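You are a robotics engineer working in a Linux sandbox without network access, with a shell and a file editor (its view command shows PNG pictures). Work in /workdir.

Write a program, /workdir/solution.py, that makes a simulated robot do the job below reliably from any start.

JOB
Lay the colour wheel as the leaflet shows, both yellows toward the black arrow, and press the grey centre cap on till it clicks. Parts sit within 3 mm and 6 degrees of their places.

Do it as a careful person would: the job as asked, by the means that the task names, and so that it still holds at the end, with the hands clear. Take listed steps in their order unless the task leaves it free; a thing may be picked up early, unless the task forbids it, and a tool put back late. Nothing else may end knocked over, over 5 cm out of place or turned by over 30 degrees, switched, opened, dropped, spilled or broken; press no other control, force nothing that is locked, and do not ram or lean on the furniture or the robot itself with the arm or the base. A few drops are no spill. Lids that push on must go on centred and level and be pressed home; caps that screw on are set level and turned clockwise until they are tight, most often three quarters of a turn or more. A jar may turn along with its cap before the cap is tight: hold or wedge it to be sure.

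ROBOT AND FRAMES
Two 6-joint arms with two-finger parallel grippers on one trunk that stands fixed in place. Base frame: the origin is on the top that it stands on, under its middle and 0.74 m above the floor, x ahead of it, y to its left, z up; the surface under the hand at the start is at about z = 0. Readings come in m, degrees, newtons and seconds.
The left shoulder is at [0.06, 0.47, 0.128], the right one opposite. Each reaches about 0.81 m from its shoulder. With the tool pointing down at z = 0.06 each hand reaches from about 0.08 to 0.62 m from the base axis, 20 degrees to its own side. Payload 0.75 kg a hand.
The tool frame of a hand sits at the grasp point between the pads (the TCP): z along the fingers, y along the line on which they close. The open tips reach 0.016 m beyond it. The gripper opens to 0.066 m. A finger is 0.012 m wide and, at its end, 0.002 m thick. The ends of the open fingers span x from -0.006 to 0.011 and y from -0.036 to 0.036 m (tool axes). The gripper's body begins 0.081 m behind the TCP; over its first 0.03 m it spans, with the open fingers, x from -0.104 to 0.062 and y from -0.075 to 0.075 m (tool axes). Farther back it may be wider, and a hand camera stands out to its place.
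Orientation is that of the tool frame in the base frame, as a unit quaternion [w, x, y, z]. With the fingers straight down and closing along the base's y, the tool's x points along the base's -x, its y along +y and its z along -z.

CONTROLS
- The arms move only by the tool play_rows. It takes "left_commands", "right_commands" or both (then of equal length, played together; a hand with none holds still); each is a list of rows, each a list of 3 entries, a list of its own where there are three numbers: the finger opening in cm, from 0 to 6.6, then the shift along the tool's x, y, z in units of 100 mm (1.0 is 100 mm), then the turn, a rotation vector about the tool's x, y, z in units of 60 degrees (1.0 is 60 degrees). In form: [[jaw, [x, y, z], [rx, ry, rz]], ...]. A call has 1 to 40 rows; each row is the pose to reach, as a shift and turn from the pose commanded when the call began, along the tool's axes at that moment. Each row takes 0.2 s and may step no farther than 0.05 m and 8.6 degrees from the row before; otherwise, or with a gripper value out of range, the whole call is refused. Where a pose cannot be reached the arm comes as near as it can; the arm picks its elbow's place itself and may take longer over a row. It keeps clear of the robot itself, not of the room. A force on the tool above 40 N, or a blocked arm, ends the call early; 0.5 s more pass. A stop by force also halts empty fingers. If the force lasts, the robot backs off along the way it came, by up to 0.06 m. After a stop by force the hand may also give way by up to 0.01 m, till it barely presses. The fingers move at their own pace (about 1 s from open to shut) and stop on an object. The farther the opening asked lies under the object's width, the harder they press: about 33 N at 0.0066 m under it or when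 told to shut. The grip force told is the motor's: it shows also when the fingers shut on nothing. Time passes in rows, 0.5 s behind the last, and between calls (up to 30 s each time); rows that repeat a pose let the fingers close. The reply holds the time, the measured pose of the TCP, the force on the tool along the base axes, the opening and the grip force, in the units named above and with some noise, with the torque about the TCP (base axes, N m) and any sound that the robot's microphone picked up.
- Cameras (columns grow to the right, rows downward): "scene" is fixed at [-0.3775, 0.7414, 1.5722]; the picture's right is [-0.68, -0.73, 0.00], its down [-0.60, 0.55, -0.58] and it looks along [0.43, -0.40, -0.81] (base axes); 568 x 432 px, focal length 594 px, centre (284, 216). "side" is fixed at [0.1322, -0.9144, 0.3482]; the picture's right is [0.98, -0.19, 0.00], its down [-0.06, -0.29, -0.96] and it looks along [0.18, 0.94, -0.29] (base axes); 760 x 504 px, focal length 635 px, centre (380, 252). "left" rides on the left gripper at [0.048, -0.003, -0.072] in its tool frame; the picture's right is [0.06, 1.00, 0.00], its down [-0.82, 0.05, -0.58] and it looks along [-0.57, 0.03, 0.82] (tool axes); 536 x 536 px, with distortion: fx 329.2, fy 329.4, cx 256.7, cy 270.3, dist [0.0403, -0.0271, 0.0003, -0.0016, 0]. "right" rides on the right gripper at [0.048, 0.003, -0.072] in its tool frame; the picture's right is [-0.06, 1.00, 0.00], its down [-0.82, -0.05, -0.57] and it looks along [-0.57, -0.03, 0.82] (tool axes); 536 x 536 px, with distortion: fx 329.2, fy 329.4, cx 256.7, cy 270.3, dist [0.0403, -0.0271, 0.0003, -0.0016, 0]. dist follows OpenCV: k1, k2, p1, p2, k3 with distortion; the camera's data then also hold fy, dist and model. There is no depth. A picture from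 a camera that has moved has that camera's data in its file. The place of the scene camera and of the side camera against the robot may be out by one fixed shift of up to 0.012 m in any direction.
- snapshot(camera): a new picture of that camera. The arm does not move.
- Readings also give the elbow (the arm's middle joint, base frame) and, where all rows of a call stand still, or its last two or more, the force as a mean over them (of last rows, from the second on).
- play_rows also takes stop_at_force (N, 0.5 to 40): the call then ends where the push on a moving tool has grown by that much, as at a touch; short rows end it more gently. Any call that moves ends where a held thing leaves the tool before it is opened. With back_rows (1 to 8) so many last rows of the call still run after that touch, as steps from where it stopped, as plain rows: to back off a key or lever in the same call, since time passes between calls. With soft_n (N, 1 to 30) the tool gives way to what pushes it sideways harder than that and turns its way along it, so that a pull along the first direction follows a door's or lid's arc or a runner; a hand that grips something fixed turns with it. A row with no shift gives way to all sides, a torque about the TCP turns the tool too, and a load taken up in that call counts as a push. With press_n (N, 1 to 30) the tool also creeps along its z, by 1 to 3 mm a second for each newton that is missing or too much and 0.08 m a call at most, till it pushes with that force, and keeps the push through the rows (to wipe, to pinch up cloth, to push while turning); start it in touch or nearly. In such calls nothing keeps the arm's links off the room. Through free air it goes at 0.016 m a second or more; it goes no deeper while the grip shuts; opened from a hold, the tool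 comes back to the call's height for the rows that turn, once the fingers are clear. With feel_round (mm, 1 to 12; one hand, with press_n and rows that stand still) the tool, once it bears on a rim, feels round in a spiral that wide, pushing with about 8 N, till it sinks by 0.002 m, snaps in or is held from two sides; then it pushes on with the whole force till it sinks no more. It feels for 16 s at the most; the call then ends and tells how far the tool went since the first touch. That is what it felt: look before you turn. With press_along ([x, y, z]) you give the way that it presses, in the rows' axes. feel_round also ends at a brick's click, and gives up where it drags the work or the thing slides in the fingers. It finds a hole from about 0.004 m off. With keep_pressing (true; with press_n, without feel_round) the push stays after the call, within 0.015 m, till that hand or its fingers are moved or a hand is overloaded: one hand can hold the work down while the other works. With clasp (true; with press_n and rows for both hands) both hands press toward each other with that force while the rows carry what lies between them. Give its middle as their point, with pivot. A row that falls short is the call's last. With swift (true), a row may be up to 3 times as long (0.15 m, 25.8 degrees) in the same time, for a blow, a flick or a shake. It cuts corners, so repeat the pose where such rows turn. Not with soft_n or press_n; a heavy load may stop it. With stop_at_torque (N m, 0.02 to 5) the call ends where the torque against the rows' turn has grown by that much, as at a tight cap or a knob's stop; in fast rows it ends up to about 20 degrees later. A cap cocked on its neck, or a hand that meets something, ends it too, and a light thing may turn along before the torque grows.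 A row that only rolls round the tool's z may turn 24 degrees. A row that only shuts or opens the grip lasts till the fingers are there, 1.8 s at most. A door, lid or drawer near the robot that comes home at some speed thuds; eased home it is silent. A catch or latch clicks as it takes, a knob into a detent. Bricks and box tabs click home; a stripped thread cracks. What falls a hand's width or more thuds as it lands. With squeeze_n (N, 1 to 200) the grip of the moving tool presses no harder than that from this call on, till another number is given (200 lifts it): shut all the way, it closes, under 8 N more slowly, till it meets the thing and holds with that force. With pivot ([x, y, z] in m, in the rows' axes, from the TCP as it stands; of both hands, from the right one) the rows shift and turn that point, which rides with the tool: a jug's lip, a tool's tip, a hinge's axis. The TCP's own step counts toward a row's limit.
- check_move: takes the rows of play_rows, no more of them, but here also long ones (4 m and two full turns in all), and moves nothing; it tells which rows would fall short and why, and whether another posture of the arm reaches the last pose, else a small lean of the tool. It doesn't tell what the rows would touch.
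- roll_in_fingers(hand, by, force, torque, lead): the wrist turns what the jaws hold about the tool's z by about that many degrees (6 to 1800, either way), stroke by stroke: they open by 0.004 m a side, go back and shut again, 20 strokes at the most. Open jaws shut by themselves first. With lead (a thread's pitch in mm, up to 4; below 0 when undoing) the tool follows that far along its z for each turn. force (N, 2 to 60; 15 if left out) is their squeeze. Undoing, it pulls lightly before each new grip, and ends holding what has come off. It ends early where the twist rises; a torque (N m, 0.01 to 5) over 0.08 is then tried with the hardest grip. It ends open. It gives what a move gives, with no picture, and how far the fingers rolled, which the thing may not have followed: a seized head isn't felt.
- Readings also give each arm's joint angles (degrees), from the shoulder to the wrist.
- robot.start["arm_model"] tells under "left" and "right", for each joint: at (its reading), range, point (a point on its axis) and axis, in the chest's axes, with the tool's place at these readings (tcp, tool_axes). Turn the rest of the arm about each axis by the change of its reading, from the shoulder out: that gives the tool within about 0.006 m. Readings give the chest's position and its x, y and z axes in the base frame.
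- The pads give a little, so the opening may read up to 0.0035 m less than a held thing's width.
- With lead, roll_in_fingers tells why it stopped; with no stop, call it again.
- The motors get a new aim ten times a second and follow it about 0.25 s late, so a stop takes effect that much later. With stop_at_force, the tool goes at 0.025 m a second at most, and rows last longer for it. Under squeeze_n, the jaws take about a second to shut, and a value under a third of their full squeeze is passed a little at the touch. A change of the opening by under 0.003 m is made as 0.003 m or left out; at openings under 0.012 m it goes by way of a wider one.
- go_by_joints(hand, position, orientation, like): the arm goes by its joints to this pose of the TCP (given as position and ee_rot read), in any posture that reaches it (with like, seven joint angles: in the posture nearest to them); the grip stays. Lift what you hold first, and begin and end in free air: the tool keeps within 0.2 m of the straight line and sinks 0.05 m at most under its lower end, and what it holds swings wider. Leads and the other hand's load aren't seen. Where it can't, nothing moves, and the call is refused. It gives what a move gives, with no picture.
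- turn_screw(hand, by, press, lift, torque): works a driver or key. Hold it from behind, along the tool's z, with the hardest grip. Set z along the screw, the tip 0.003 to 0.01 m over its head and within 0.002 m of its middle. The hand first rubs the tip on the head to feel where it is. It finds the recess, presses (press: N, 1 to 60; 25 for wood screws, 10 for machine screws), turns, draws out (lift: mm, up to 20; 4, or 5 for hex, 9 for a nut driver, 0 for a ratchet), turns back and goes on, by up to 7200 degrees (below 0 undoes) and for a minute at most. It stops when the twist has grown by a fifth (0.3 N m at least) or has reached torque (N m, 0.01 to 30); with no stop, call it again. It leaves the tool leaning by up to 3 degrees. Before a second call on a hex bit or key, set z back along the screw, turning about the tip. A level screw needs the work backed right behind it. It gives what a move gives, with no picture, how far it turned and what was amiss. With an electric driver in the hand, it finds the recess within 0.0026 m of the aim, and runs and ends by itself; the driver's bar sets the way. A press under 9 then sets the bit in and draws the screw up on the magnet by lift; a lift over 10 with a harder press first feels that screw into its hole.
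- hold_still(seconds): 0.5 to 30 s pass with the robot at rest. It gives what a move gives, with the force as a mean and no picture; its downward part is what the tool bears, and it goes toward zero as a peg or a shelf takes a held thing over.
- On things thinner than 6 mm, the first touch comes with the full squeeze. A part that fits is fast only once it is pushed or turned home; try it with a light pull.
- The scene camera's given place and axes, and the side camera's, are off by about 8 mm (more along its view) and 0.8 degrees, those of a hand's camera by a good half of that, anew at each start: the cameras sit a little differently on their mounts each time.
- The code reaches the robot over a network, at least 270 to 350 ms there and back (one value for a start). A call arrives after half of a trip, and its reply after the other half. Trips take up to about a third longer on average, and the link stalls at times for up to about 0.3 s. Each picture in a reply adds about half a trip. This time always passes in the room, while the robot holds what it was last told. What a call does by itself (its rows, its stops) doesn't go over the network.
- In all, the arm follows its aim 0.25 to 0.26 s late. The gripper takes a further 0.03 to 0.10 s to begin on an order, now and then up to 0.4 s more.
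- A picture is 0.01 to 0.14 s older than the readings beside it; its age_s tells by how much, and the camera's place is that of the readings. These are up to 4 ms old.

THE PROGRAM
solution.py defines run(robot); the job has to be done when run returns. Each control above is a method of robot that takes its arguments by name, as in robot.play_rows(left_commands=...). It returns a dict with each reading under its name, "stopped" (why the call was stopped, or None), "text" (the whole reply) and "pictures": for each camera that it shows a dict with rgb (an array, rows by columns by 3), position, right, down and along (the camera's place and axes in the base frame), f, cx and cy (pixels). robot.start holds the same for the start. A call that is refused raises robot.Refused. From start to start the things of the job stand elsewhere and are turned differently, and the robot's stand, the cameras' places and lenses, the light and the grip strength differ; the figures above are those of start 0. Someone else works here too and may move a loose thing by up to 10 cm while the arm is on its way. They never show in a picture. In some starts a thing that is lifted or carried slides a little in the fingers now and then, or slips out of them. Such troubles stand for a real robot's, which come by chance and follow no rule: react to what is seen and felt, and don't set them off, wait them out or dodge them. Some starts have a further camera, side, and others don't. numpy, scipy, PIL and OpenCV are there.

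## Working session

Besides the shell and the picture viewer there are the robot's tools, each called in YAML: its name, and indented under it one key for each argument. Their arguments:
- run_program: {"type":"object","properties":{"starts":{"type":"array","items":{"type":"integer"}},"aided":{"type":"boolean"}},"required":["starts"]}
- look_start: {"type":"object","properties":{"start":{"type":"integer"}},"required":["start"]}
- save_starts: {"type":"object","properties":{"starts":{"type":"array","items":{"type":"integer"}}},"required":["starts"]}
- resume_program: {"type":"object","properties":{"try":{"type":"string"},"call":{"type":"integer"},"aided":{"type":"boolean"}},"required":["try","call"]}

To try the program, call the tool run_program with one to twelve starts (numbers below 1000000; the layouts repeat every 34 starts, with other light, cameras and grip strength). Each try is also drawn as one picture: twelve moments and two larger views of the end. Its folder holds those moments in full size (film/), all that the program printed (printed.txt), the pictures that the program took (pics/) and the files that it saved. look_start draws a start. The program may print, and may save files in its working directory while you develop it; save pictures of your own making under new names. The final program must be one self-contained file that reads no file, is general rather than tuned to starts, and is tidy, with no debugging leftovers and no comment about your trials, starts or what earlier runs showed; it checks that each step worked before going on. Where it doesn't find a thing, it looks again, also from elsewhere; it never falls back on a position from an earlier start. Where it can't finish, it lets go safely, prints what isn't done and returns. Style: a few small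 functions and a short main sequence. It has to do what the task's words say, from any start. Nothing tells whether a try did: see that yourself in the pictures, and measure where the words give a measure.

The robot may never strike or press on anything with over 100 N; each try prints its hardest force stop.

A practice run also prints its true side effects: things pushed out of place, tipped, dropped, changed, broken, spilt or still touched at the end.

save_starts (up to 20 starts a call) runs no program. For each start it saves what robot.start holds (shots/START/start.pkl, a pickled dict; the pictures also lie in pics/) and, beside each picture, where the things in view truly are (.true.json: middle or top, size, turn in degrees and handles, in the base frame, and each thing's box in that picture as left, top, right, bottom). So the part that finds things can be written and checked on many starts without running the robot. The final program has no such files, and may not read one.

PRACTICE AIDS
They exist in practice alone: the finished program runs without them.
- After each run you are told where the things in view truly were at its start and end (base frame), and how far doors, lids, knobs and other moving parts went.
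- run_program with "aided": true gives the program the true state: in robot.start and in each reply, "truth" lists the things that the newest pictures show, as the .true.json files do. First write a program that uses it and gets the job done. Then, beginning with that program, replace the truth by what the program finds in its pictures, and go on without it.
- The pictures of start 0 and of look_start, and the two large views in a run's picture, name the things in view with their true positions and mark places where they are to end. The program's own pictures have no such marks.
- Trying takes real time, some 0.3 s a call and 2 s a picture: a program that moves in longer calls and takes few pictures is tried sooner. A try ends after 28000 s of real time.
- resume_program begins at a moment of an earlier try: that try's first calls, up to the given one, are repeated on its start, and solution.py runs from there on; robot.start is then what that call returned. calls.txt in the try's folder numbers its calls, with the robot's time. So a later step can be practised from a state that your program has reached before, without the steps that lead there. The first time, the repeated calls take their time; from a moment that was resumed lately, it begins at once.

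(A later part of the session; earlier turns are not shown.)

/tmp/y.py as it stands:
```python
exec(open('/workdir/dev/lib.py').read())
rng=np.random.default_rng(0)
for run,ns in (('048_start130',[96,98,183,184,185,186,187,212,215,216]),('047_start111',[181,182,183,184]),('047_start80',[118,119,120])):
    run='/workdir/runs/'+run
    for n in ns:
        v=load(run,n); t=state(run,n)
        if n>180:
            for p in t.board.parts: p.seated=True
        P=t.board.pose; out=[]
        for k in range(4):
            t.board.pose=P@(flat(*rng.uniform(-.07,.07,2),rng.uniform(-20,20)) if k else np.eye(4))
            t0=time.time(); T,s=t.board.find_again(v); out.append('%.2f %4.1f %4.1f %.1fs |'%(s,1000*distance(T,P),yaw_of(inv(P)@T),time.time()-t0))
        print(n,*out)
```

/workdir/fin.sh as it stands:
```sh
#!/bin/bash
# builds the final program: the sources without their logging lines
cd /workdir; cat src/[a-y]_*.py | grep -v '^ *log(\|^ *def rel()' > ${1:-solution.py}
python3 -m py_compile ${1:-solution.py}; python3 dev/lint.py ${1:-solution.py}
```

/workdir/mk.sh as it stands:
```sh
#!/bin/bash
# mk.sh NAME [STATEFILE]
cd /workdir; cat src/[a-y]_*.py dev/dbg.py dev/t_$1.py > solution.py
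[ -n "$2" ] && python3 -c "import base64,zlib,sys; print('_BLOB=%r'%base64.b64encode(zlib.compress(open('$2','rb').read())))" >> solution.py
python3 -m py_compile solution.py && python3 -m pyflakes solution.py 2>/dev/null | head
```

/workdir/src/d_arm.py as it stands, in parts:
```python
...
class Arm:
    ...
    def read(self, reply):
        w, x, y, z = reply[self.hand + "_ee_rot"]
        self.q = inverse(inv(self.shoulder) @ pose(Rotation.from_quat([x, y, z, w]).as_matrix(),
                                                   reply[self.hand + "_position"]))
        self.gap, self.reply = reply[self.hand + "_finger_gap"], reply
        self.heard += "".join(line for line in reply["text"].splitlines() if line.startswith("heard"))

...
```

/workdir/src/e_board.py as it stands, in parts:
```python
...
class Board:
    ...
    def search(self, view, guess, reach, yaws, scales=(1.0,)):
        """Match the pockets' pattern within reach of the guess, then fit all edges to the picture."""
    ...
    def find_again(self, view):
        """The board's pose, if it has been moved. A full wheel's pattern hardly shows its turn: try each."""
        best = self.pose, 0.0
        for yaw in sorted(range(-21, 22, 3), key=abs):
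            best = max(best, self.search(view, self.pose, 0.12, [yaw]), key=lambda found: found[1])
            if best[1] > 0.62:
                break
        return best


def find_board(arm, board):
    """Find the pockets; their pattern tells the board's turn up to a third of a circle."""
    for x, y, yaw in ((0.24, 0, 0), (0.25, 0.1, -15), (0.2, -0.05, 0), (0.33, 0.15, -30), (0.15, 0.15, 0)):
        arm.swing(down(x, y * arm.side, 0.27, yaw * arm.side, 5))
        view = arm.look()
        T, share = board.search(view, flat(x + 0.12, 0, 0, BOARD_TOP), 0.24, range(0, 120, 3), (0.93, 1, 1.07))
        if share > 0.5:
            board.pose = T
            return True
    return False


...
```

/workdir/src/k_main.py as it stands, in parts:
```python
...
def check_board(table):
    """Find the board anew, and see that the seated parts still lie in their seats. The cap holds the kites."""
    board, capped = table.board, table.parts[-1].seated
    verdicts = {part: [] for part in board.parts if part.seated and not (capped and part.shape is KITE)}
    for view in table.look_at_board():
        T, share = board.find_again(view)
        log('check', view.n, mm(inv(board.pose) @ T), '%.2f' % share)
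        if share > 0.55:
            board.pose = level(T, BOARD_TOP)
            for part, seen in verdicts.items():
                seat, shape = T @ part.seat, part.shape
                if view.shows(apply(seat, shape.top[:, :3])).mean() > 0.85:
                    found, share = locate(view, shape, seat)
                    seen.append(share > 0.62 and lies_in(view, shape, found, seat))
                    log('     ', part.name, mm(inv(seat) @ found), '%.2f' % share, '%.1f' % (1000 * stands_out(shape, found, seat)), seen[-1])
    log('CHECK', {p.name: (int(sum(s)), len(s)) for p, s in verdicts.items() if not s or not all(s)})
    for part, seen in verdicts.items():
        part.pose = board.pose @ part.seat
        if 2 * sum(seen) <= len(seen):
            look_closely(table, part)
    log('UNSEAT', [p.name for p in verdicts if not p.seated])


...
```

```bash
cd /workdir && python3 - <<'E'
p='src/e_board.py'; s=open(p).read()
a=s.index("        best = self.pose, 0.0\n        for yaw in sorted"); b=s.index("\n\n\ndef find_board")
s=s[:a]+"        return max((self.search(view, self.pose, 0.12, [yaw]) for yaw in range(-21, 22, 3)), key=lambda found: found[1])"+s[b:]
open(p,'w').write(s)
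p='src/k_main.py'; s=open(p).read()
s=s.replace("if share > 0.55:","if share > 0.5:")
open(p,'w').write(s)
E
python3 /tmp/y.py | cut -c1-110; awk 'length>120 && !/^ *log\(/ {print FILENAME": "FNR" "length}' src/*
```

```text
96 0.76  0.5  0.1 1.0s | 0.77  0.5  0.1 1.0s | 0.76  0.5  0.1 0.9s | 0.77  0.5  0.1 0.9s |
98 0.81  0.7  0.2 1.0s | 0.81  0.7  0.2 1.0s | 0.81  0.7  0.2 1.0s | 0.81  0.7  0.2 1.0s |
183 0.66  0.6  0.0 1.3s | 0.66  0.6  0.0 1.4s | 0.66  0.6  0.0 1.4s | 0.65  0.6  0.0 1.4s |
184 0.54  0.5 -0.0 1.4s | 0.53  0.5 -0.0 1.3s | 0.54  0.7  0.0 1.4s | 0.54  0.5 -0.0 1.4s |
185 0.57  0.5 -0.0 1.6s | 0.57  0.5 -0.0 1.4s | 0.57  0.5 -0.0 1.4s | 0.58  0.5 -0.0 1.4s |
186 0.70  1.0  0.1 1.3s | 0.72  1.0  0.1 1.3s | 0.71  1.0  0.1 1.3s | 0.72  1.0  0.1 1.3s |
187 0.52  0.3 -0.1 1.4s | 0.53  0.6 -0.1 1.3s | 0.52  0.3 -0.1 1.3s | 0.54  0.3 -0.2 1.4s |
212 0.70  0.8  0.1 1.4s | 0.71  0.7  0.1 1.4s | 0.70  0.8  0.1 1.4s | 0.70  0.8  0.1 1.3s |
215 0.82  0.7  0.1 1.4s | 0.82  0.7  0.1 1.4s | 0.83  0.7  0.1 1.3s | 0.83  0.7  0.1 1.4s |
216 0.53  0.3  0.1 1.3s | 0.52  0.3  0.1 1.3s | 0.53  0.3  0.1 1.4s | 0.53  0.3  0.1 1.4s |
181 0.66  0.4  0.2 1.3s | 0.66  0.4  0.2 1.3s | 0.66  0.4  0.2 1.2s | 0.66  0.4  0.2 1.2s |
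182 0.67  0.2  0.2 1.2s | 0.69  0.4  0.0 1.2s | 0.67  0.2  0.2 1.2s | 0.67  0.2  0.2 1.2s |
183 0.74  0.3  0.3 1.2s | 0.74  0.2  0.3 1.2s | 0.75  0.3  0.3 1.2s | 0.75  0.3  0.3 1.2s |
184 0.71  0.4 -0.1 1.3s | 0.72  0.4 -0.1 1.2s | 0.71  0.4 -0.1 1.2s | 0.71  0.4 -0.1 1.2s |
118 0.80  4.3  0.3 1.0s | 0.80  4.3  0.3 1.0s | 0.80  4.3  0.3 1.0s | 0.80  4.3  0.3 1.0s |
119 0.84  4.3  0.3 1.0s | 0.84  4.3  0.3 1.0s | 0.84  4.3  0.3 1.0s | 0.84  4.3  0.3 1.0s |
120 0.88  4.4  0.3 1.0s | 0.87  4.4  0.3 1.0s | 0.87  4.4  0.3 1.0s | 0.87  4.4  0.3 1.0s |
```

```bash
cd /workdir && ./fin.sh && wc solution.py && grep -n "log(\|rel()\|mm(\|_NV\|truth\|open(\|pickle\|\.n\b" solution.py; grep -n "#" solution.py | grep -v "# -----"; grep -n "print(" solution.py; tail -5 solution.py; awk 'length>120' solution.py | wc -l
```

```text
unused globals ['run']
unused local function slopes
unused local ways __init__
unused local beside cylinder_edges
unused local tool fingers
unused local gap fingers
unused local middle outline_matches
unused local label read_label
unused local hue doubts_about
unused local clipped doubts_about
unused local label doubts_about
unused local slack doubts_about
unused local x column
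unused local y column
unused local radius column
unused local robot __init__
unused local taken on_board
unused local merit identify
unused local part identify
unused local aside look_around
unused local T every_way_round
unused local costs every_way_round
unused local way spare
unused local capped check_board
unused attrs set()
 1501  8761 68190 solution.py
608:            image, seen = np.log(image + 20), seen.astype(np.float32)
129:# The board's frame lies on its top, at the pin, with y toward the arrow.
200:# The leaflet's wheel, clockwise from the arrow: each colour's name and hue.
363:# One finger's outline as the hand camera sees it (tool frame, y from its pad).
366:# How far an arm may differ from its readings: joint zeros, bending, its base, its camera's mount.
981:# Boxes that hold the fingers, their roots and the gripper's body (tool frame).
1084:# How a part may have moved between the pads.
1473:            print(f"The {part.name} needs another try: {trouble}")
1497:        print(f"Stopped: {reason}. Not done:", ", ".join(part.name for part in table.loose()))
        print(f"Stopped: {reason}. Not done:", ", ".join(part.name for part in table.loose()))
        with suppress(Stopped, robot.Refused):
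            empty_hands(table)
    with suppress(Stopped, robot.Refused):
        table.use(None)
0
```

```bash
cd /workdir && cp solution.py /tmp/final_v1.py && python3 -c "
import random; random.seed(5)
L=list(range(34)); random.shuffle(L)
print([l+34*random.randrange(10,25000) for l in L]); print(L)"
```

```text
[2321, 6264, 233703, 240393, 185124, 185839, 322659, 349783, 221928, 601105, 755516, 697446, 228486, 202726, 769792, 219674, 427308, 333223, 24361, 402742, 462597, 185247, 162667, 294239, 72901, 370087, 336076, 672255, 653368, 4094, 664352, 755617, 788788, 376804]
[9, 8, 21, 13, 28, 29, 33, 25, 10, 19, 2, 4, 6, 18, 32, 0, 30, 23, 17, 12, 27, 15, 11, 3, 5, 31, 20, 7, 24, 14, 26, 1, 22, 16]
```

run_program:
  starts: [2321,6264,233703,240393,185124,185839,322659,349783,221928,601105,755516,697446]

```text
start 2321: the program ran to its end; ended at 1789 s after 775 calls; force stops 0; side effects: none; picture: runs/049_start2321/film.png
truly, at the start (base frame, m): colour wheel board middle [0.405, 0.003, 0.019], turned -88.0 degrees; yellow kite middle [0.544, 0.203, 0.014], turned 92.0 degrees; red kite middle [0.524, 0.389, 0.014], turned -10.0 degrees; blue kite middle [0.424, 0.216, 0.014], turned 1.0 degrees; orange triangle middle [0.552, -0.214, 0.014], turned 70.0 degrees; violet triangle middle [0.076, -0.102, 0.014], turned 36.0 degrees; green triangle middle [0.476, -0.492, 0.014], turned -124.0 degrees; yellow segment middle [0.248, -0.189, 0.014], turned -122.0 degrees; amber segment middle [0.174, 0.114, 0.014], turned 21.0 degrees; orange segment middle [0.299, -0.418, 0.014], turned -78.0 degrees; scarlet segment middle [0.269, 0.284, 0.014], turned 9.0 degrees; red segment middle [0.368, 0.387, 0.014], turned -175.0 degrees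; magenta segment middle [0.176, -0.343, 0.014], turned 16.0 degrees; violet segment middle [0.437, 0.5, 0.014], turned -101.0 degrees; indigo segment middle [0.478, -0.319, 0.014], turned -86.0 degrees; blue segment middle [0.296, 0.21, 0.014], turned 19.0 degrees
truly, at the end (base frame, m): colour wheel board middle [0.403, 0.006, 0.019], turned -87.0 degrees; yellow kite middle [0.44, 0.007, 0.03], turned -88.0 degrees; red kite middle [0.385, -0.028, 0.03], turned 152.0 degrees; blue kite middle [0.382, 0.037, 0.03], turned 33.0 degrees; orange triangle middle [0.434, -0.043, 0.03], turned -147.0 degrees; violet triangle middle [0.345, 0.003, 0.03], turned 92.0 degrees; green triangle middle [0.43, 0.057, 0.03], turned -27.0 degrees; yellow segment middle [0.499, 0.01, 0.03], turned -88.0 degrees; amber segment middle [0.488, -0.039, 0.03], turned -116.0 degrees; orange segment middle [0.456, -0.076, 0.03], turned -147.0 degrees; scarlet segment middle [0.407, -0.091, 0.03], turned -177.0 degrees; red segment middle [0.358, -0.08, 0.03], turned 153.0 degrees; magenta segment middle [0.321, -0.047, 0.03], turned 123.0 degrees; violet segment middle [0.306, 0.001, 0.03], turned 93.0 degrees; indigo segment middle [0.317, 0.051, 0.03], turned 63.0 degrees; blue segment middle [0.35, 0.087, 0.03], turned 32.0 degrees

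start 6264: the program ran to its end; ended at 1957 s after 832 calls; force stops 0; side effects: none; picture: runs/049_start6264/film.png
truly, at the start (base frame, m): colour wheel board middle [0.441, -0.091, 0.019], turned -179.0 degrees; yellow kite middle [0.098, 0.339, 0.014], turned -35.0 degrees; red kite middle [0.482, 0.188, 0.014], turned -74.0 degrees; blue kite middle [0.287, 0.296, 0.014], turned 153.0 degrees; orange triangle middle [0.458, -0.299, 0.014], turned -9.0 degrees; violet triangle middle [0.315, -0.37, 0.014], turned -157.0 degrees; green triangle middle [0.27, -0.59, 0.014], turned 76.0 degrees; yellow segment middle [0.245, -0.287, 0.014], turned 80.0 degrees; amber segment middle [0.35, 0.144, 0.014], turned -88.0 degrees; orange segment middle [0.345, -0.464, 0.014], turned -106.0 degrees; scarlet segment middle [0.4, 0.346, 0.014], turned -3.0 degrees; red segment middle [0.157, -0.107, 0.014], turned -142.0 degrees; magenta segment middle [0.125, -0.224, 0.014], turned -27.0 degrees; violet segment middle [0.268, 0.179, 0.014], turned -41.0 degrees; indigo segment middle [0.581, -0.354, 0.014], turned -96.0 degrees; blue segment middle [0.417, 0.098, 0.014], turned 169.0 degrees
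truly, at the end (base frame, m): colour wheel board middle [0.44, -0.092, 0.019], turned -179.0 degrees; yellow kite middle [0.441, -0.13, 0.03], turned -179.0 degrees; red kite middle [0.408, -0.074, 0.03], turned 60.0 degrees; blue kite middle [0.473, -0.072, 0.03], turned -59.0 degrees; orange triangle middle [0.39, -0.119, 0.03], turned 121.0 degrees; violet triangle middle [0.44, -0.034, 0.03], turned 0.0 degrees; green triangle middle [0.49, -0.12, 0.03], turned -119.0 degrees; yellow segment middle [0.442, -0.188, 0.03], turned -179.0 degrees; amber segment middle [0.393, -0.175, 0.03], turned 151.0 degrees; orange segment middle [0.358, -0.141, 0.03], turned 121.0 degrees; scarlet segment middle [0.344, -0.093, 0.03], turned 90.0 degrees; red segment middle [0.356, -0.044, 0.03], turned 61.0 degrees; magenta segment middle [0.391, -0.008, 0.03], turned 31.0 degrees; violet segment middle [0.439, 0.004, 0.03], turned 1.0 degrees; indigo segment middle [0.488, -0.008, 0.03], turned -30.0 degrees; blue segment middle [0.524, -0.042, 0.03], turned -59.0 degrees
The yellow kite needs another try: the fingers missed it

start 233703: the program ran to its end; ended at 1791 s after 795 calls; force stops 0; side effects: none; picture: runs/049_start233703/film.png
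truly, at the start (base frame, m): colour wheel board middle [0.394, 0.132, 0.019], turned -99.0 degrees; yellow kite middle [0.432, 0.357, 0.014], turned -103.0 degrees; red kite middle [0.446, 0.459, 0.014], turned -96.0 degrees; blue kite middle [0.479, 0.555, 0.014], turned 83.0 degrees; orange triangle middle [0.441, -0.176, 0.014], turned 171.0 degrees; violet triangle middle [0.493, -0.076, 0.014], turned -8.0 degrees; green triangle middle [0.61, -0.249, 0.014], turned -146.0 degrees; yellow segment middle [0.376, -0.263, 0.014], turned -41.0 degrees; amber segment middle [0.077, 0.31, 0.014], turned -76.0 degrees; orange segment middle [0.065, -0.191, 0.014], turned -20.0 degrees; scarlet segment middle [0.355, 0.448, 0.014], turned -163.0 degrees; red segment middle [0.055, 0.22, 0.014], turned -98.0 degrees; magenta segment middle [0.18, 0.034, 0.014], turned 34.0 degrees; violet segment middle [0.336, 0.573, 0.014], turned -145.0 degrees; indigo segment middle [0.156, -0.137, 0.014], turned 38.0 degrees; blue segment middle [0.132, 0.12, 0.014], turned -95.0 degrees
truly, at the end (base frame, m): colour wheel board middle [0.392, 0.133, 0.019], turned -98.0 degrees; yellow kite middle [0.43, 0.128, 0.03], turned -98.0 degrees; red kite middle [0.369, 0.103, 0.03], turned 142.0 degrees; blue kite middle [0.378, 0.167, 0.03], turned 22.0 degrees; orange triangle middle [0.413, 0.079, 0.03], turned -158.0 degrees; violet triangle middle [0.335, 0.141, 0.03], turned 82.0 degrees; green triangle middle [0.428, 0.178, 0.03], turned -38.0 degrees; yellow segment middle [0.487, 0.119, 0.03], turned -98.0 degrees; amber segment middle [0.468, 0.073, 0.03], turned -129.0 degrees; orange segment middle [0.427, 0.043, 0.03], turned -157.0 degrees; scarlet segment middle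 [0.378, 0.037, 0.03], turned 171.0 degrees; red segment middle [0.332, 0.057, 0.03], turned 142.0 degrees; magenta segment middle [0.302, 0.097, 0.03], turned 111.0 degrees; violet segment middle [0.296, 0.146, 0.03], turned 82.0 degrees; indigo segment middle [0.316, 0.193, 0.03], turned 52.0 degrees; blue segment middle [0.356, 0.222, 0.03], turned 22.0 degrees

start 240393: the program ran to its end; ended at 1879 s after 818 calls; force stops 0; side effects: none; picture: runs/049_start240393/film.png
truly, at the start (base frame, m): colour wheel board middle [0.39, 0.0, 0.019], turned -90.0 degrees; yellow kite middle [0.145, 0.153, 0.014], turned 131.0 degrees; red kite middle [0.576, 0.304, 0.014], turned -106.0 degrees; blue kite middle [0.431, 0.241, 0.014], turned -114.0 degrees; orange triangle middle [0.62, -0.269, 0.014], turned 178.0 degrees; violet triangle middle [0.166, -0.175, 0.014], turned 102.0 degrees; green triangle middle [0.332, -0.316, 0.014], turned -163.0 degrees; yellow segment middle [0.517, -0.203, 0.014], turned -54.0 degrees; amber segment middle [0.39, 0.436, 0.014], turned -115.0 degrees; orange segment middle [0.212, -0.418, 0.014], turned -156.0 degrees; scarlet segment middle [0.565, 0.391, 0.014], turned -23.0 degrees; red segment middle [0.144, 0.033, 0.014], turned -31.0 degrees; magenta segment middle [0.366, -0.198, 0.014], turned -30.0 degrees; violet segment middle [0.332, 0.222, 0.014], turned -79.0 degrees; indigo segment middle [0.352, -0.437, 0.014], turned 35.0 degrees; blue segment middle [0.2, 0.259, 0.014], turned -54.0 degrees
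truly, at the end (base frame, m): colour wheel board middle [0.389, 0.003, 0.019], turned -89.0 degrees; yellow kite middle [0.426, 0.003, 0.03], turned -90.0 degrees; red kite middle [0.37, -0.029, 0.03], turned 151.0 degrees; blue kite middle [0.369, 0.035, 0.03], turned 31.0 degrees; orange triangle middle [0.418, -0.047, 0.03], turned -149.0 degrees; violet triangle middle [0.332, 0.003, 0.03], turned 91.0 degrees; green triangle middle [0.417, 0.054, 0.03], turned -29.0 degrees; yellow segment middle [0.486, 0.004, 0.03], turned -89.0 degrees; amber segment middle [0.473, -0.044, 0.03], turned -120.0 degrees; orange segment middle [0.438, -0.08, 0.03], turned -149.0 degrees; scarlet segment middle [0.39, -0.094, 0.03], turned -179.0 degrees; red segment middle [0.341, -0.081, 0.03], turned 151.0 degrees; magenta segment middle [0.306, -0.046, 0.03], turned 119.0 degrees; violet segment middle [0.292, 0.002, 0.03], turned 91.0 degrees; indigo segment middle [0.304, 0.051, 0.03], turned 61.0 degrees; blue segment middle [0.339, 0.086, 0.03], turned 30.0 degrees
The yellow kite needs another try: the fingers missed it

start 185124: the program ran to its end; ended at 1863 s after 820 calls; force stops 0; side effects: none; picture: runs/049_start185124/film.png
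truly, at the start (base frame, m): colour wheel board middle [0.375, -0.1, 0.019], turned -1.0 degrees; yellow kite middle [0.588, 0.232, 0.014], turned 156.0 degrees; red kite middle [0.414, 0.282, 0.014], turned 20.0 degrees; blue kite middle [0.137, 0.059, 0.014], turned 76.0 degrees; orange triangle middle [0.538, -0.38, 0.014], turned -10.0 degrees; violet triangle middle [0.46, -0.284, 0.014], turned -8.0 degrees; green triangle middle [0.368, -0.606, 0.014], turned 131.0 degrees; yellow segment middle [0.278, -0.366, 0.014], turned 33.0 degrees; amber segment middle [0.395, 0.151, 0.014], turned 103.0 degrees; orange segment middle [0.108, -0.229, 0.014], turned -34.0 degrees; scarlet segment middle [0.518, 0.337, 0.014], turned 155.0 degrees; red segment middle [0.169, 0.355, 0.014], turned 141.0 degrees; magenta segment middle [0.404, -0.462, 0.014], turned -135.0 degrees; violet segment middle [0.155, 0.186, 0.014], turned 179.0 degrees; indigo segment middle [0.2, -0.337, 0.014], turned -8.0 degrees; blue segment middle [0.266, 0.117, 0.014], turned 157.0 degrees
truly, at the end (base frame, m): colour wheel board middle [0.373, -0.102, 0.019], turned -2.0 degrees; yellow kite middle [0.374, -0.064, 0.03], turned -2.0 degrees; red kite middle [0.405, -0.122, 0.03], turned -122.0 degrees; blue kite middle [0.34, -0.121, 0.03], turned 118.0 degrees; orange triangle middle [0.423, -0.075, 0.03], turned -62.0 degrees; violet triangle middle [0.373, -0.16, 0.03], turned 178.0 degrees; green triangle middle [0.324, -0.071, 0.03], turned 58.0 degrees; yellow segment middle [0.376, -0.006, 0.03], turned -3.0 degrees; amber segment middle [0.424, -0.02, 0.03], turned -31.0 degrees; orange segment middle [0.458, -0.056, 0.03], turned -62.0 degrees; scarlet segment middle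 [0.47, -0.106, 0.03], turned -92.0 degrees; red segment middle [0.455, -0.153, 0.03], turned -122.0 degrees; magenta segment middle [0.42, -0.187, 0.03], turned -152.0 degrees; violet segment middle [0.371, -0.199, 0.03], turned 178.0 degrees; indigo segment middle [0.322, -0.185, 0.03], turned 148.0 degrees; blue segment middle [0.288, -0.148, 0.03], turned 118.0 degrees
The amber segment needs another try: the fingers missed it

start 185839: the program ran to its end; ended at 2027 s after 887 calls; force stops 0; side effects: none; picture: runs/049_start185839/film.png
truly, at the start (base frame, m): colour wheel board middle [0.416, 0.1, 0.019], turned -95.0 degrees; yellow kite middle [0.183, 0.109, 0.014], turned 65.0 degrees; red kite middle [0.182, 0.584, 0.014], turned 53.0 degrees; blue kite middle [0.395, 0.327, 0.014], turned 1.0 degrees; orange triangle middle [0.306, -0.233, 0.014], turned 164.0 degrees; violet triangle middle [0.167, -0.114, 0.014], turned -82.0 degrees; green triangle middle [0.291, -0.391, 0.014], turned -153.0 degrees; yellow segment middle [0.134, -0.3, 0.014], turned -38.0 degrees; amber segment middle [0.131, 0.203, 0.014], turned -134.0 degrees; orange segment middle [0.5, -0.237, 0.014], turned -41.0 degrees; scarlet segment middle [0.357, 0.46, 0.014], turned -107.0 degrees; red segment middle [0.548, 0.294, 0.014], turned -74.0 degrees; magenta segment middle [0.468, -0.146, 0.014], turned -82.0 degrees; violet segment middle [0.318, 0.308, 0.014], turned -17.0 degrees; indigo segment middle [0.302, -0.119, 0.014], turned 47.0 degrees; blue segment middle [0.479, 0.374, 0.014], turned 141.0 degrees
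truly, at the end (base frame, m): colour wheel board middle [0.373, 0.109, 0.019], turned -95.0 degrees; yellow kite middle [0.412, 0.106, 0.03], turned -95.0 degrees; red kite middle [0.353, 0.078, 0.03], turned 145.0 degrees; blue kite middle [0.357, 0.142, 0.03], turned 25.0 degrees; orange triangle middle [0.398, 0.057, 0.03], turned -155.0 degrees; violet triangle middle [0.316, 0.113, 0.03], turned 85.0 degrees; green triangle middle [0.407, 0.157, 0.03], turned -35.0 degrees; yellow segment middle [0.47, 0.101, 0.03], turned -95.0 degrees; amber segment middle [0.453, 0.054, 0.03], turned -125.0 degrees; orange segment middle [0.415, 0.022, 0.03], turned -154.0 degrees; scarlet segment middle [0.366, 0.012, 0.03], turned 175.0 degrees; red segment middle [0.319, 0.03, 0.03], turned 146.0 degrees; magenta segment middle [0.286, 0.068, 0.03], turned 115.0 degrees; violet segment middle [0.277, 0.118, 0.03], turned 85.0 degrees; indigo segment middle [0.294, 0.164, 0.03], turned 56.0 degrees; blue segment middle [0.332, 0.196, 0.03], turned 25.0 degrees

start 322659: the program ran to its end; ended at 1716 s after 754 calls; force stops 0; side effects: none; picture: runs/049_start322659/film.png
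truly, at the start (base frame, m): colour wheel board middle [0.39, 0.05, 0.019], turned -90.0 degrees; yellow kite middle [0.509, 0.358, 0.014], turned -168.0 degrees; red kite middle [0.308, 0.314, 0.014], turned -5.0 degrees; blue kite middle [0.512, 0.256, 0.014], turned -42.0 degrees; orange triangle middle [0.545, -0.192, 0.014], turned 106.0 degrees; violet triangle middle [0.467, -0.209, 0.014], turned -98.0 degrees; green triangle middle [0.535, -0.359, 0.014], turned -16.0 degrees; yellow segment middle [0.321, -0.178, 0.014], turned -153.0 degrees; amber segment middle [0.35, 0.405, 0.014], turned -160.0 degrees; orange segment middle [0.13, -0.035, 0.014], turned 159.0 degrees; scarlet segment middle [0.213, 0.318, 0.014], turned 172.0 degrees; red segment middle [0.269, 0.416, 0.014], turned 65.0 degrees; magenta segment middle [0.072, -0.196, 0.014], turned -170.0 degrees; violet segment middle [0.432, 0.429, 0.014], turned 99.0 degrees; indigo segment middle [0.29, -0.263, 0.014], turned -77.0 degrees; blue segment middle [0.173, 0.104, 0.014], turned 142.0 degrees
truly, at the end (base frame, m): colour wheel board middle [0.39, 0.05, 0.019], turned -90.0 degrees; yellow kite middle [0.428, 0.05, 0.03], turned -90.0 degrees; red kite middle [0.371, 0.017, 0.03], turned 150.0 degrees; blue kite middle [0.371, 0.082, 0.03], turned 30.0 degrees; orange triangle middle [0.419, 0.0, 0.03], turned -150.0 degrees; violet triangle middle [0.332, 0.051, 0.03], turned 90.0 degrees; green triangle middle [0.419, 0.1, 0.03], turned -30.0 degrees; yellow segment middle [0.487, 0.05, 0.03], turned -90.0 degrees; amber segment middle [0.474, 0.001, 0.03], turned -120.0 degrees; orange segment middle [0.438, -0.034, 0.03], turned -150.0 degrees; scarlet segment middle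 [0.39, -0.046, 0.03], turned 180.0 degrees; red segment middle [0.342, -0.034, 0.03], turned 150.0 degrees; magenta segment middle [0.306, 0.001, 0.03], turned 120.0 degrees; violet segment middle [0.293, 0.05, 0.03], turned 90.0 degrees; indigo segment middle [0.307, 0.098, 0.03], turned 60.0 degrees; blue segment middle [0.341, 0.133, 0.03], turned 30.0 degrees

start 349783: the program ran to its end; ended at 1781 s after 797 calls; force stops 0; side effects: none; picture: runs/049_start349783/film.png
truly, at the start (base frame, m): colour wheel board middle [0.396, 0.006, 0.019], turned -88.0 degrees; yellow kite middle [0.336, 0.226, 0.014], turned -77.0 degrees; red kite middle [0.409, 0.378, 0.014], turned 84.0 degrees; blue kite middle [0.22, 0.297, 0.014], turned 60.0 degrees; orange triangle middle [0.361, -0.39, 0.014], turned 14.0 degrees; violet triangle middle [0.156, -0.004, 0.014], turned -95.0 degrees; green triangle middle [0.603, -0.289, 0.014], turned -144.0 degrees; yellow segment middle [0.222, -0.227, 0.014], turned -15.0 degrees; amber segment middle [0.324, 0.451, 0.014], turned 139.0 degrees; orange segment middle [0.47, -0.394, 0.014], turned -136.0 degrees; scarlet segment middle [0.513, 0.273, 0.014], turned -156.0 degrees; red segment middle [0.515, 0.201, 0.014], turned -16.0 degrees; magenta segment middle [0.43, -0.188, 0.014], turned 171.0 degrees; violet segment middle [0.179, 0.151, 0.014], turned 91.0 degrees; indigo segment middle [0.17, -0.373, 0.014], turned 159.0 degrees; blue segment middle [0.126, 0.326, 0.014], turned -112.0 degrees
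truly, at the end (base frame, m): colour wheel board middle [0.394, 0.006, 0.019], turned -87.0 degrees; yellow kite middle [0.432, 0.007, 0.03], turned -87.0 degrees; red kite middle [0.377, -0.028, 0.03], turned 153.0 degrees; blue kite middle [0.373, 0.037, 0.03], turned 33.0 degrees; orange triangle middle [0.425, -0.043, 0.03], turned -147.0 degrees; violet triangle middle [0.336, 0.003, 0.03], turned 93.0 degrees; green triangle middle [0.421, 0.056, 0.03], turned -27.0 degrees; yellow segment middle [0.491, 0.01, 0.03], turned -88.0 degrees; amber segment middle [0.479, -0.039, 0.03], turned -117.0 degrees; orange segment middle [0.446, -0.076, 0.03], turned -147.0 degrees; scarlet segment middle [0.398, -0.091, 0.03], turned -176.0 degrees; red segment middle [0.349, -0.08, 0.03], turned 153.0 degrees; magenta segment middle [0.313, -0.046, 0.03], turned 122.0 degrees; violet segment middle [0.298, 0.002, 0.03], turned 93.0 degrees; indigo segment middle [0.308, 0.051, 0.03], turned 63.0 degrees; blue segment middle [0.342, 0.087, 0.03], turned 33.0 degrees

start 221928: the program ran to its end; ended at 1639 s after 741 calls; force stops 0; side effects: none; picture: runs/049_start221928/film.png
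truly, at the start (base frame, m): colour wheel board middle [0.39, 0.0, 0.019], turned -90.0 degrees; yellow kite middle [0.419, 0.267, 0.014], turned -109.0 degrees; red kite middle [0.29, 0.317, 0.014], turned -98.0 degrees; blue kite middle [0.094, 0.305, 0.014], turned 76.0 degrees; orange triangle middle [0.387, -0.19, 0.014], turned 12.0 degrees; violet triangle middle [0.346, -0.467, 0.014], turned 1.0 degrees; green triangle middle [0.506, -0.299, 0.014], turned -67.0 degrees; yellow segment middle [0.194, -0.138, 0.014], turned 30.0 degrees; amber segment middle [0.55, 0.305, 0.014], turned -157.0 degrees; orange segment middle [0.371, -0.374, 0.014], turned 23.0 degrees; scarlet segment middle [0.15, 0.08, 0.014], turned 39.0 degrees; red segment middle [0.442, 0.389, 0.014], turned -100.0 degrees; magenta segment middle [0.281, -0.293, 0.014], turned 85.0 degrees; violet segment middle [0.182, 0.26, 0.014], turned -38.0 degrees; indigo segment middle [0.506, -0.444, 0.014], turned 106.0 degrees; blue segment middle [0.557, 0.218, 0.014], turned -98.0 degrees
truly, at the end (base frame, m): colour wheel board middle [0.39, 0.0, 0.019], turned -90.0 degrees; yellow kite middle [0.427, 0.0, 0.03], turned -89.0 degrees; red kite middle [0.371, -0.033, 0.03], turned 150.0 degrees; blue kite middle [0.37, 0.032, 0.03], turned 30.0 degrees; orange triangle middle [0.419, -0.049, 0.03], turned -150.0 degrees; violet triangle middle [0.332, 0.001, 0.03], turned 90.0 degrees; green triangle middle [0.418, 0.051, 0.03], turned -30.0 degrees; yellow segment middle [0.487, 0.001, 0.03], turned -90.0 degrees; amber segment middle [0.473, -0.048, 0.03], turned -119.0 degrees; orange segment middle [0.439, -0.083, 0.03], turned -151.0 degrees; scarlet segment middle [0.39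, -0.096, 0.03], turned 179.0 degrees; red segment middle [0.341, -0.083, 0.03], turned 150.0 degrees; magenta segment middle [0.306, -0.048, 0.03], turned 120.0 degrees; violet segment middle [0.293, 0.0, 0.03], turned 91.0 degrees; indigo segment middle [0.306, 0.049, 0.03], turned 60.0 degrees; blue segment middle [0.34, 0.084, 0.03], turned 30.0 degrees

start 601105: the program ran to its end; ended at 1924 s after 824 calls; force stops 0; side effects: none; picture: runs/049_start601105/film.png
truly, at the start (base frame, m): colour wheel board middle [0.408, -0.02, 0.019], turned -105.0 degrees; yellow kite middle [0.339, 0.46, 0.014], turned 81.0 degrees; red kite middle [0.304, 0.21, 0.014], turned 15.0 degrees; blue kite middle [0.42, 0.212, 0.014], turned -80.0 degrees; orange triangle middle [0.414, -0.302, 0.014], turned 125.0 degrees; violet triangle middle [0.145, -0.027, 0.014], turned 86.0 degrees; green triangle middle [0.391, -0.47, 0.014], turned -172.0 degrees; yellow segment middle [0.587, -0.289, 0.014], turned -78.0 degrees; amber segment middle [0.217, 0.26, 0.014], turned 177.0 degrees; orange segment middle [0.252, -0.44, 0.014], turned 127.0 degrees; scarlet segment middle [0.471, 0.373, 0.014], turned -126.0 degrees; red segment middle [0.379, 0.312, 0.014], turned 47.0 degrees; magenta segment middle [0.321, -0.339, 0.014], turned 128.0 degrees; violet segment middle [0.183, 0.111, 0.014], turned 143.0 degrees; indigo segment middle [0.119, -0.168, 0.014], turned -53.0 degrees; blue segment middle [0.516, 0.191, 0.014], turned 26.0 degrees
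truly, at the end (base frame, m): colour wheel board middle [0.407, -0.017, 0.019], turned -105.0 degrees; yellow kite middle [0.444, -0.027, 0.03], turned -105.0 degrees; red kite middle [0.381, -0.044, 0.03], turned 135.0 degrees; blue kite middle [0.397, 0.018, 0.03], turned 16.0 degrees; orange triangle middle [0.423, -0.073, 0.03], turned -165.0 degrees; violet triangle middle [0.351, -0.003, 0.03], turned 75.0 degrees; green triangle middle [0.446, 0.024, 0.03], turned -44.0 degrees; yellow segment middle [0.501, -0.041, 0.03], turned -105.0 degrees; amber segment middle [0.476, -0.086, 0.03], turned -135.0 degrees; orange segment middle [0.432, -0.111, 0.03], turned -165.0 degrees; scarlet segment middle [0.383, -0.111, 0.03], turned 166.0 degrees; red segment middle [0.34, -0.087, 0.03], turned 135.0 degrees; magenta segment middle [0.314, -0.044, 0.03], turned 105.0 degrees; violet segment middle [0.314, 0.006, 0.03], turned 76.0 degrees; indigo segment middle [0.339, 0.05, 0.03], turned 45.0 degrees; blue segment middle [0.381, 0.075, 0.03], turned 15.0 degrees
The amber segment needs another try: the fingers missed it

start 755516: the program ran to its end; ended at 803 s after 312 calls; force stops 0; side effects: none; picture: runs/049_start755516/film.png
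truly, at the start (base frame, m): colour wheel board middle [0.39, 0.1, 0.019], turned -90.0 degrees; yellow kite middle [0.233, 0.541, 0.014], turned -177.0 degrees; red kite middle [0.525, 0.475, 0.014], turned -124.0 degrees; blue kite middle [0.324, 0.424, 0.014], turned -122.0 degrees; orange triangle middle [0.532, -0.114, 0.014], turned 72.0 degrees; violet triangle middle [0.393, -0.148, 0.014], turned -119.0 degrees; green triangle middle [0.163, -0.173, 0.014], turned 89.0 degrees; yellow segment middle [0.279, -0.134, 0.014], turned -106.0 degrees; amber segment middle [0.22, 0.446, 0.014], turned 6.0 degrees; orange segment middle [0.105, -0.254, 0.014], turned -93.0 degrees; scarlet segment middle [0.371, 0.532, 0.014], turned -142.0 degrees; red segment middle [0.171, 0.105, 0.014], turned 1.0 degrees; magenta segment middle [0.167, 0.03, 0.014], turned -3.0 degrees; violet segment middle [0.079, 0.243, 0.014], turned 53.0 degrees; indigo segment middle [0.301, -0.307, 0.014], turned 128.0 degrees; blue segment middle [0.175, 0.241, 0.014], turned -85.0 degrees
truly, at the end (base frame, m): colour wheel board middle [0.39, 0.1, 0.019], turned -90.0 degrees; yellow kite middle [0.233, 0.541, 0.014], turned -177.0 degrees; red kite middle [0.525, 0.475, 0.014], turned -124.0 degrees; blue kite middle [0.324, 0.424, 0.014], turned -122.0 degrees; orange triangle middle [0.532, -0.114, 0.014], turned 72.0 degrees; violet triangle middle [0.393, -0.148, 0.014], turned -119.0 degrees; green triangle middle [0.163, -0.173, 0.014], turned 89.0 degrees; yellow segment middle [0.279, -0.134, 0.014], turned -106.0 degrees; amber segment middle [0.22, 0.446, 0.014], turned 6.0 degrees; orange segment middle [0.105, -0.254, 0.014], turned -93.0 degrees; scarlet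 segment middle [0.371, 0.532, 0.014], turned -142.0 degrees; red segment middle [0.171, 0.105, 0.014], turned 1.0 degrees; magenta segment middle [0.167, 0.03, 0.014], turned -3.0 degrees; violet segment middle [0.079, 0.243, 0.014], turned 53.0 degrees; indigo segment middle [0.301, -0.307, 0.014], turned 128.0 degrees; blue segment middle [0.175, 0.241, 0.014], turned -85.0 degrees
Stopped: the yellow kite was not found. Not done: yellow kite, red kite, blue kite, orange triangle, violet triangle, green triangle, yellow segment, amber segment, orange segment, scarlet segment, red segment, magenta segment, violet segment, indigo segment, blue segment, teal segment, green segment, lime segment, grey cap

start 697446: the program ran to its end; ended at 1743 s after 781 calls; force stops 0; side effects: none; picture: runs/049_start697446/film.png
truly, at the start (base frame, m): colour wheel board middle [0.383, 0.11, 0.019], turned -92.0 degrees; yellow kite middle [0.423, 0.387, 0.014], turned -102.0 degrees; red kite middle [0.303, 0.366, 0.014], turned -89.0 degrees; blue kite middle [0.17, 0.318, 0.014], turned -89.0 degrees; orange triangle middle [0.521, -0.137, 0.014], turned 97.0 degrees; violet triangle middle [0.386, -0.116, 0.014], turned -75.0 degrees; green triangle middle [0.39, -0.397, 0.014], turned -104.0 degrees; yellow segment middle [0.16, 0.071, 0.014], turned -44.0 degrees; amber segment middle [0.154, 0.207, 0.014], turned 50.0 degrees; orange segment middle [0.38, -0.217, 0.014], turned 6.0 degrees; scarlet segment middle [0.275, 0.489, 0.014], turned 76.0 degrees; red segment middle [0.316, 0.585, 0.014], turned -160.0 degrees; magenta segment middle [0.068, -0.263, 0.014], turned 31.0 degrees; violet segment middle [0.538, 0.381, 0.014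], turned -67.0 degrees; indigo segment middle [0.37, -0.288, 0.014], turned -133.0 degrees; blue segment middle [0.422, 0.294, 0.014], turned -92.0 degrees
truly, at the end (base frame, m): colour wheel board middle [0.381, 0.112, 0.019], turned -92.0 degrees; yellow kite middle [0.419, 0.111, 0.03], turned -92.0 degrees; red kite middle [0.362, 0.08, 0.03], turned 148.0 degrees; blue kite middle [0.363, 0.145, 0.03], turned 28.0 degrees; orange triangle middle [0.408, 0.062, 0.03], turned -152.0 degrees; violet triangle middle [0.323, 0.114, 0.03], turned 88.0 degrees; green triangle middle [0.412, 0.161, 0.03], turned -32.0 degrees; yellow segment middle [0.478, 0.108, 0.03], turned -92.0 degrees; amber segment middle [0.463, 0.061, 0.03], turned -122.0 degrees; orange segment middle [0.428, 0.027, 0.03], turned -152.0 degrees; scarlet segment middle [0.378, 0.016, 0.03], turned 178.0 degrees; red segment middle [0.33, 0.029, 0.03], turned 148.0 degrees; magenta segment middle [0.296, 0.067, 0.03], turned 118.0 degrees; violet segment middle [0.285, 0.115, 0.03], turned 87.0 degrees; indigo segment middle [0.3, 0.163, 0.03], turned 58.0 degrees; blue segment middle [0.336, 0.197, 0.03], turned 27.0 degrees
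```

```bash
cd /workdir && ls runs/049_start755516 && ls runs/049_start755516/pics | wc -l && ls runs/049_start755516/pics | head -6 && cmp solution.py /tmp/final_v1.py && echo same; ls -d runs/*start{2,36,70,104,138} 2>/dev/null
```

```text
calls.txt
film
film.png
pics
printed.txt
solution.py
266
000_left.json
000_left.png
000_right.json
000_right.png
000_scene.json
000_scene.png
same
runs/028_start36
runs/037_start70
```

View /workdir/runs/049_start755516/film.png

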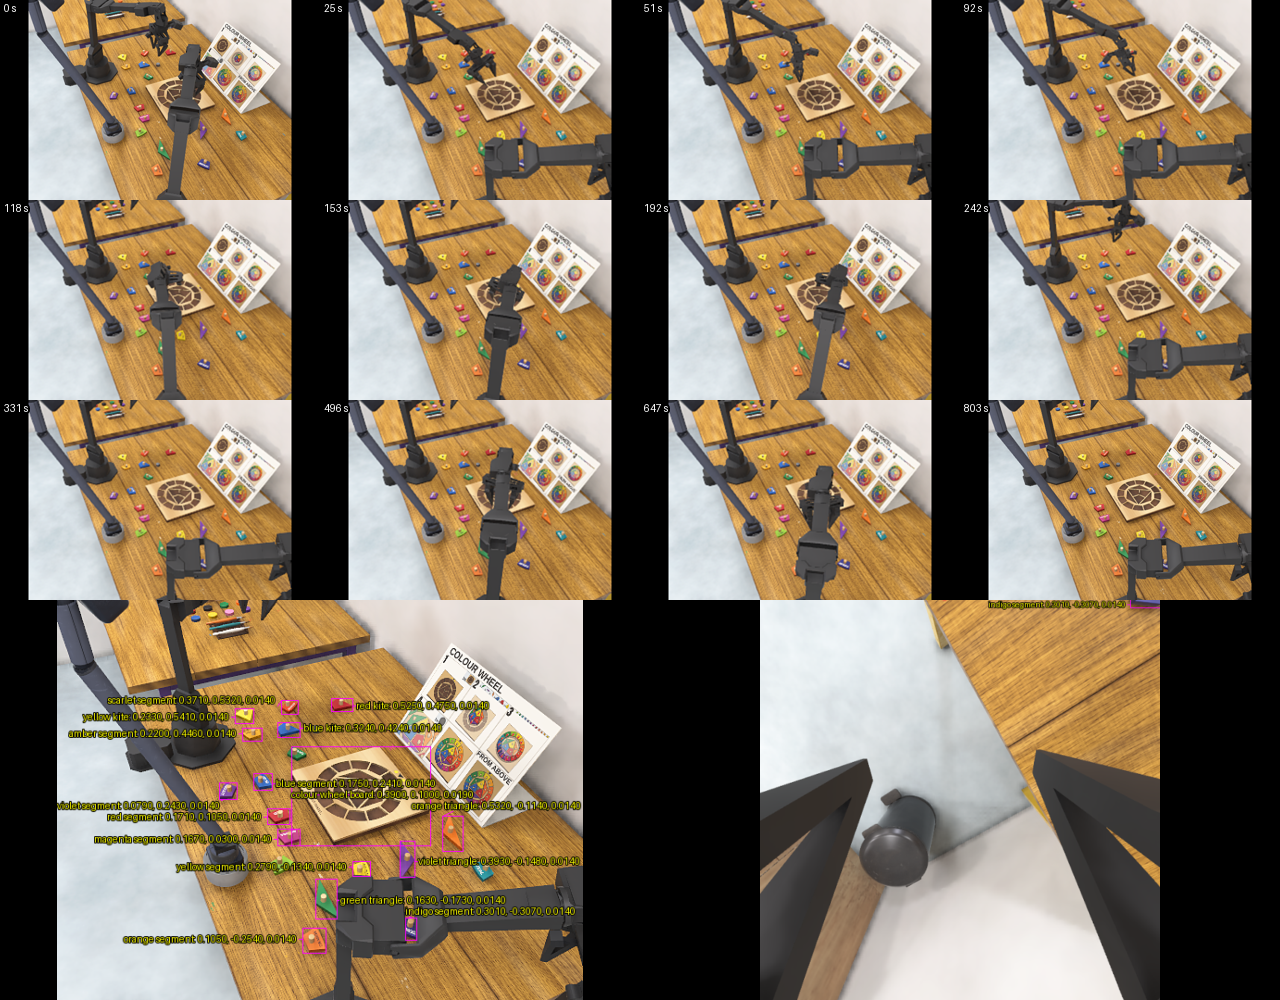

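```bash
cd /workdir && ./mk.sh full
```

```text
(no output)
```

run_program:
  starts: [755516]

```text
start 755516: the program ran to its end; ended at 801 s after 312 calls; force stops 0; side effects: none; picture: runs/050_start755516/film.png
truly, at the start (base frame, m): colour wheel board middle [0.39, 0.1, 0.019], turned -90.0 degrees; yellow kite middle [0.233, 0.541, 0.014], turned -177.0 degrees; red kite middle [0.525, 0.475, 0.014], turned -124.0 degrees; blue kite middle [0.324, 0.424, 0.014], turned -122.0 degrees; orange triangle middle [0.532, -0.114, 0.014], turned 72.0 degrees; violet triangle middle [0.393, -0.148, 0.014], turned -119.0 degrees; green triangle middle [0.163, -0.173, 0.014], turned 89.0 degrees; yellow segment middle [0.279, -0.134, 0.014], turned -106.0 degrees; amber segment middle [0.22, 0.446, 0.014], turned 6.0 degrees; orange segment middle [0.105, -0.254, 0.014], turned -93.0 degrees; scarlet segment middle [0.371, 0.532, 0.014], turned -142.0 degrees; red segment middle [0.171, 0.105, 0.014], turned 1.0 degrees; magenta segment middle [0.167, 0.03, 0.014], turned -3.0 degrees; violet segment middle [0.079, 0.243, 0.014], turned 53.0 degrees; indigo segment middle [0.301, -0.307, 0.014], turned 128.0 degrees; blue segment middle [0.175, 0.241, 0.014], turned -85.0 degrees
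truly, at the end (base frame, m): colour wheel board middle [0.39, 0.1, 0.019], turned -90.0 degrees; yellow kite middle [0.233, 0.541, 0.014], turned -177.0 degrees; red kite middle [0.525, 0.475, 0.014], turned -124.0 degrees; blue kite middle [0.324, 0.424, 0.014], turned -122.0 degrees; orange triangle middle [0.532, -0.114, 0.014], turned 72.0 degrees; violet triangle middle [0.393, -0.148, 0.014], turned -119.0 degrees; green triangle middle [0.163, -0.173, 0.014], turned 89.0 degrees; yellow segment middle [0.279, -0.134, 0.014], turned -106.0 degrees; amber segment middle [0.22, 0.446, 0.014], turned 6.0 degrees; orange segment middle [0.105, -0.254, 0.014], turned -93.0 degrees; scarlet segment middle [0.371, 0.532, 0.014], turned -142.0 degrees; red segment middle [0.171, 0.105, 0.014], turned 1.0 degrees; magenta segment middle [0.167, 0.03, 0.014], turned -3.0 degrees; violet segment middle [0.079, 0.243, 0.014], turned 53.0 degrees; indigo segment middle [0.301, -0.307, 0.014], turned 128.0 degrees; blue segment middle [0.175, 0.241, 0.014], turned -85.0 degrees
Stopped: the yellow kite was not found. Not done: yellow kite, red kite, blue kite, orange triangle, violet triangle, green triangle, yellow segment, amber segment, orange segment, scarlet segment, red segment, magenta segment, violet segment, indigo segment, blue segment, teal segment, green segment, lime segment, grey cap
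```

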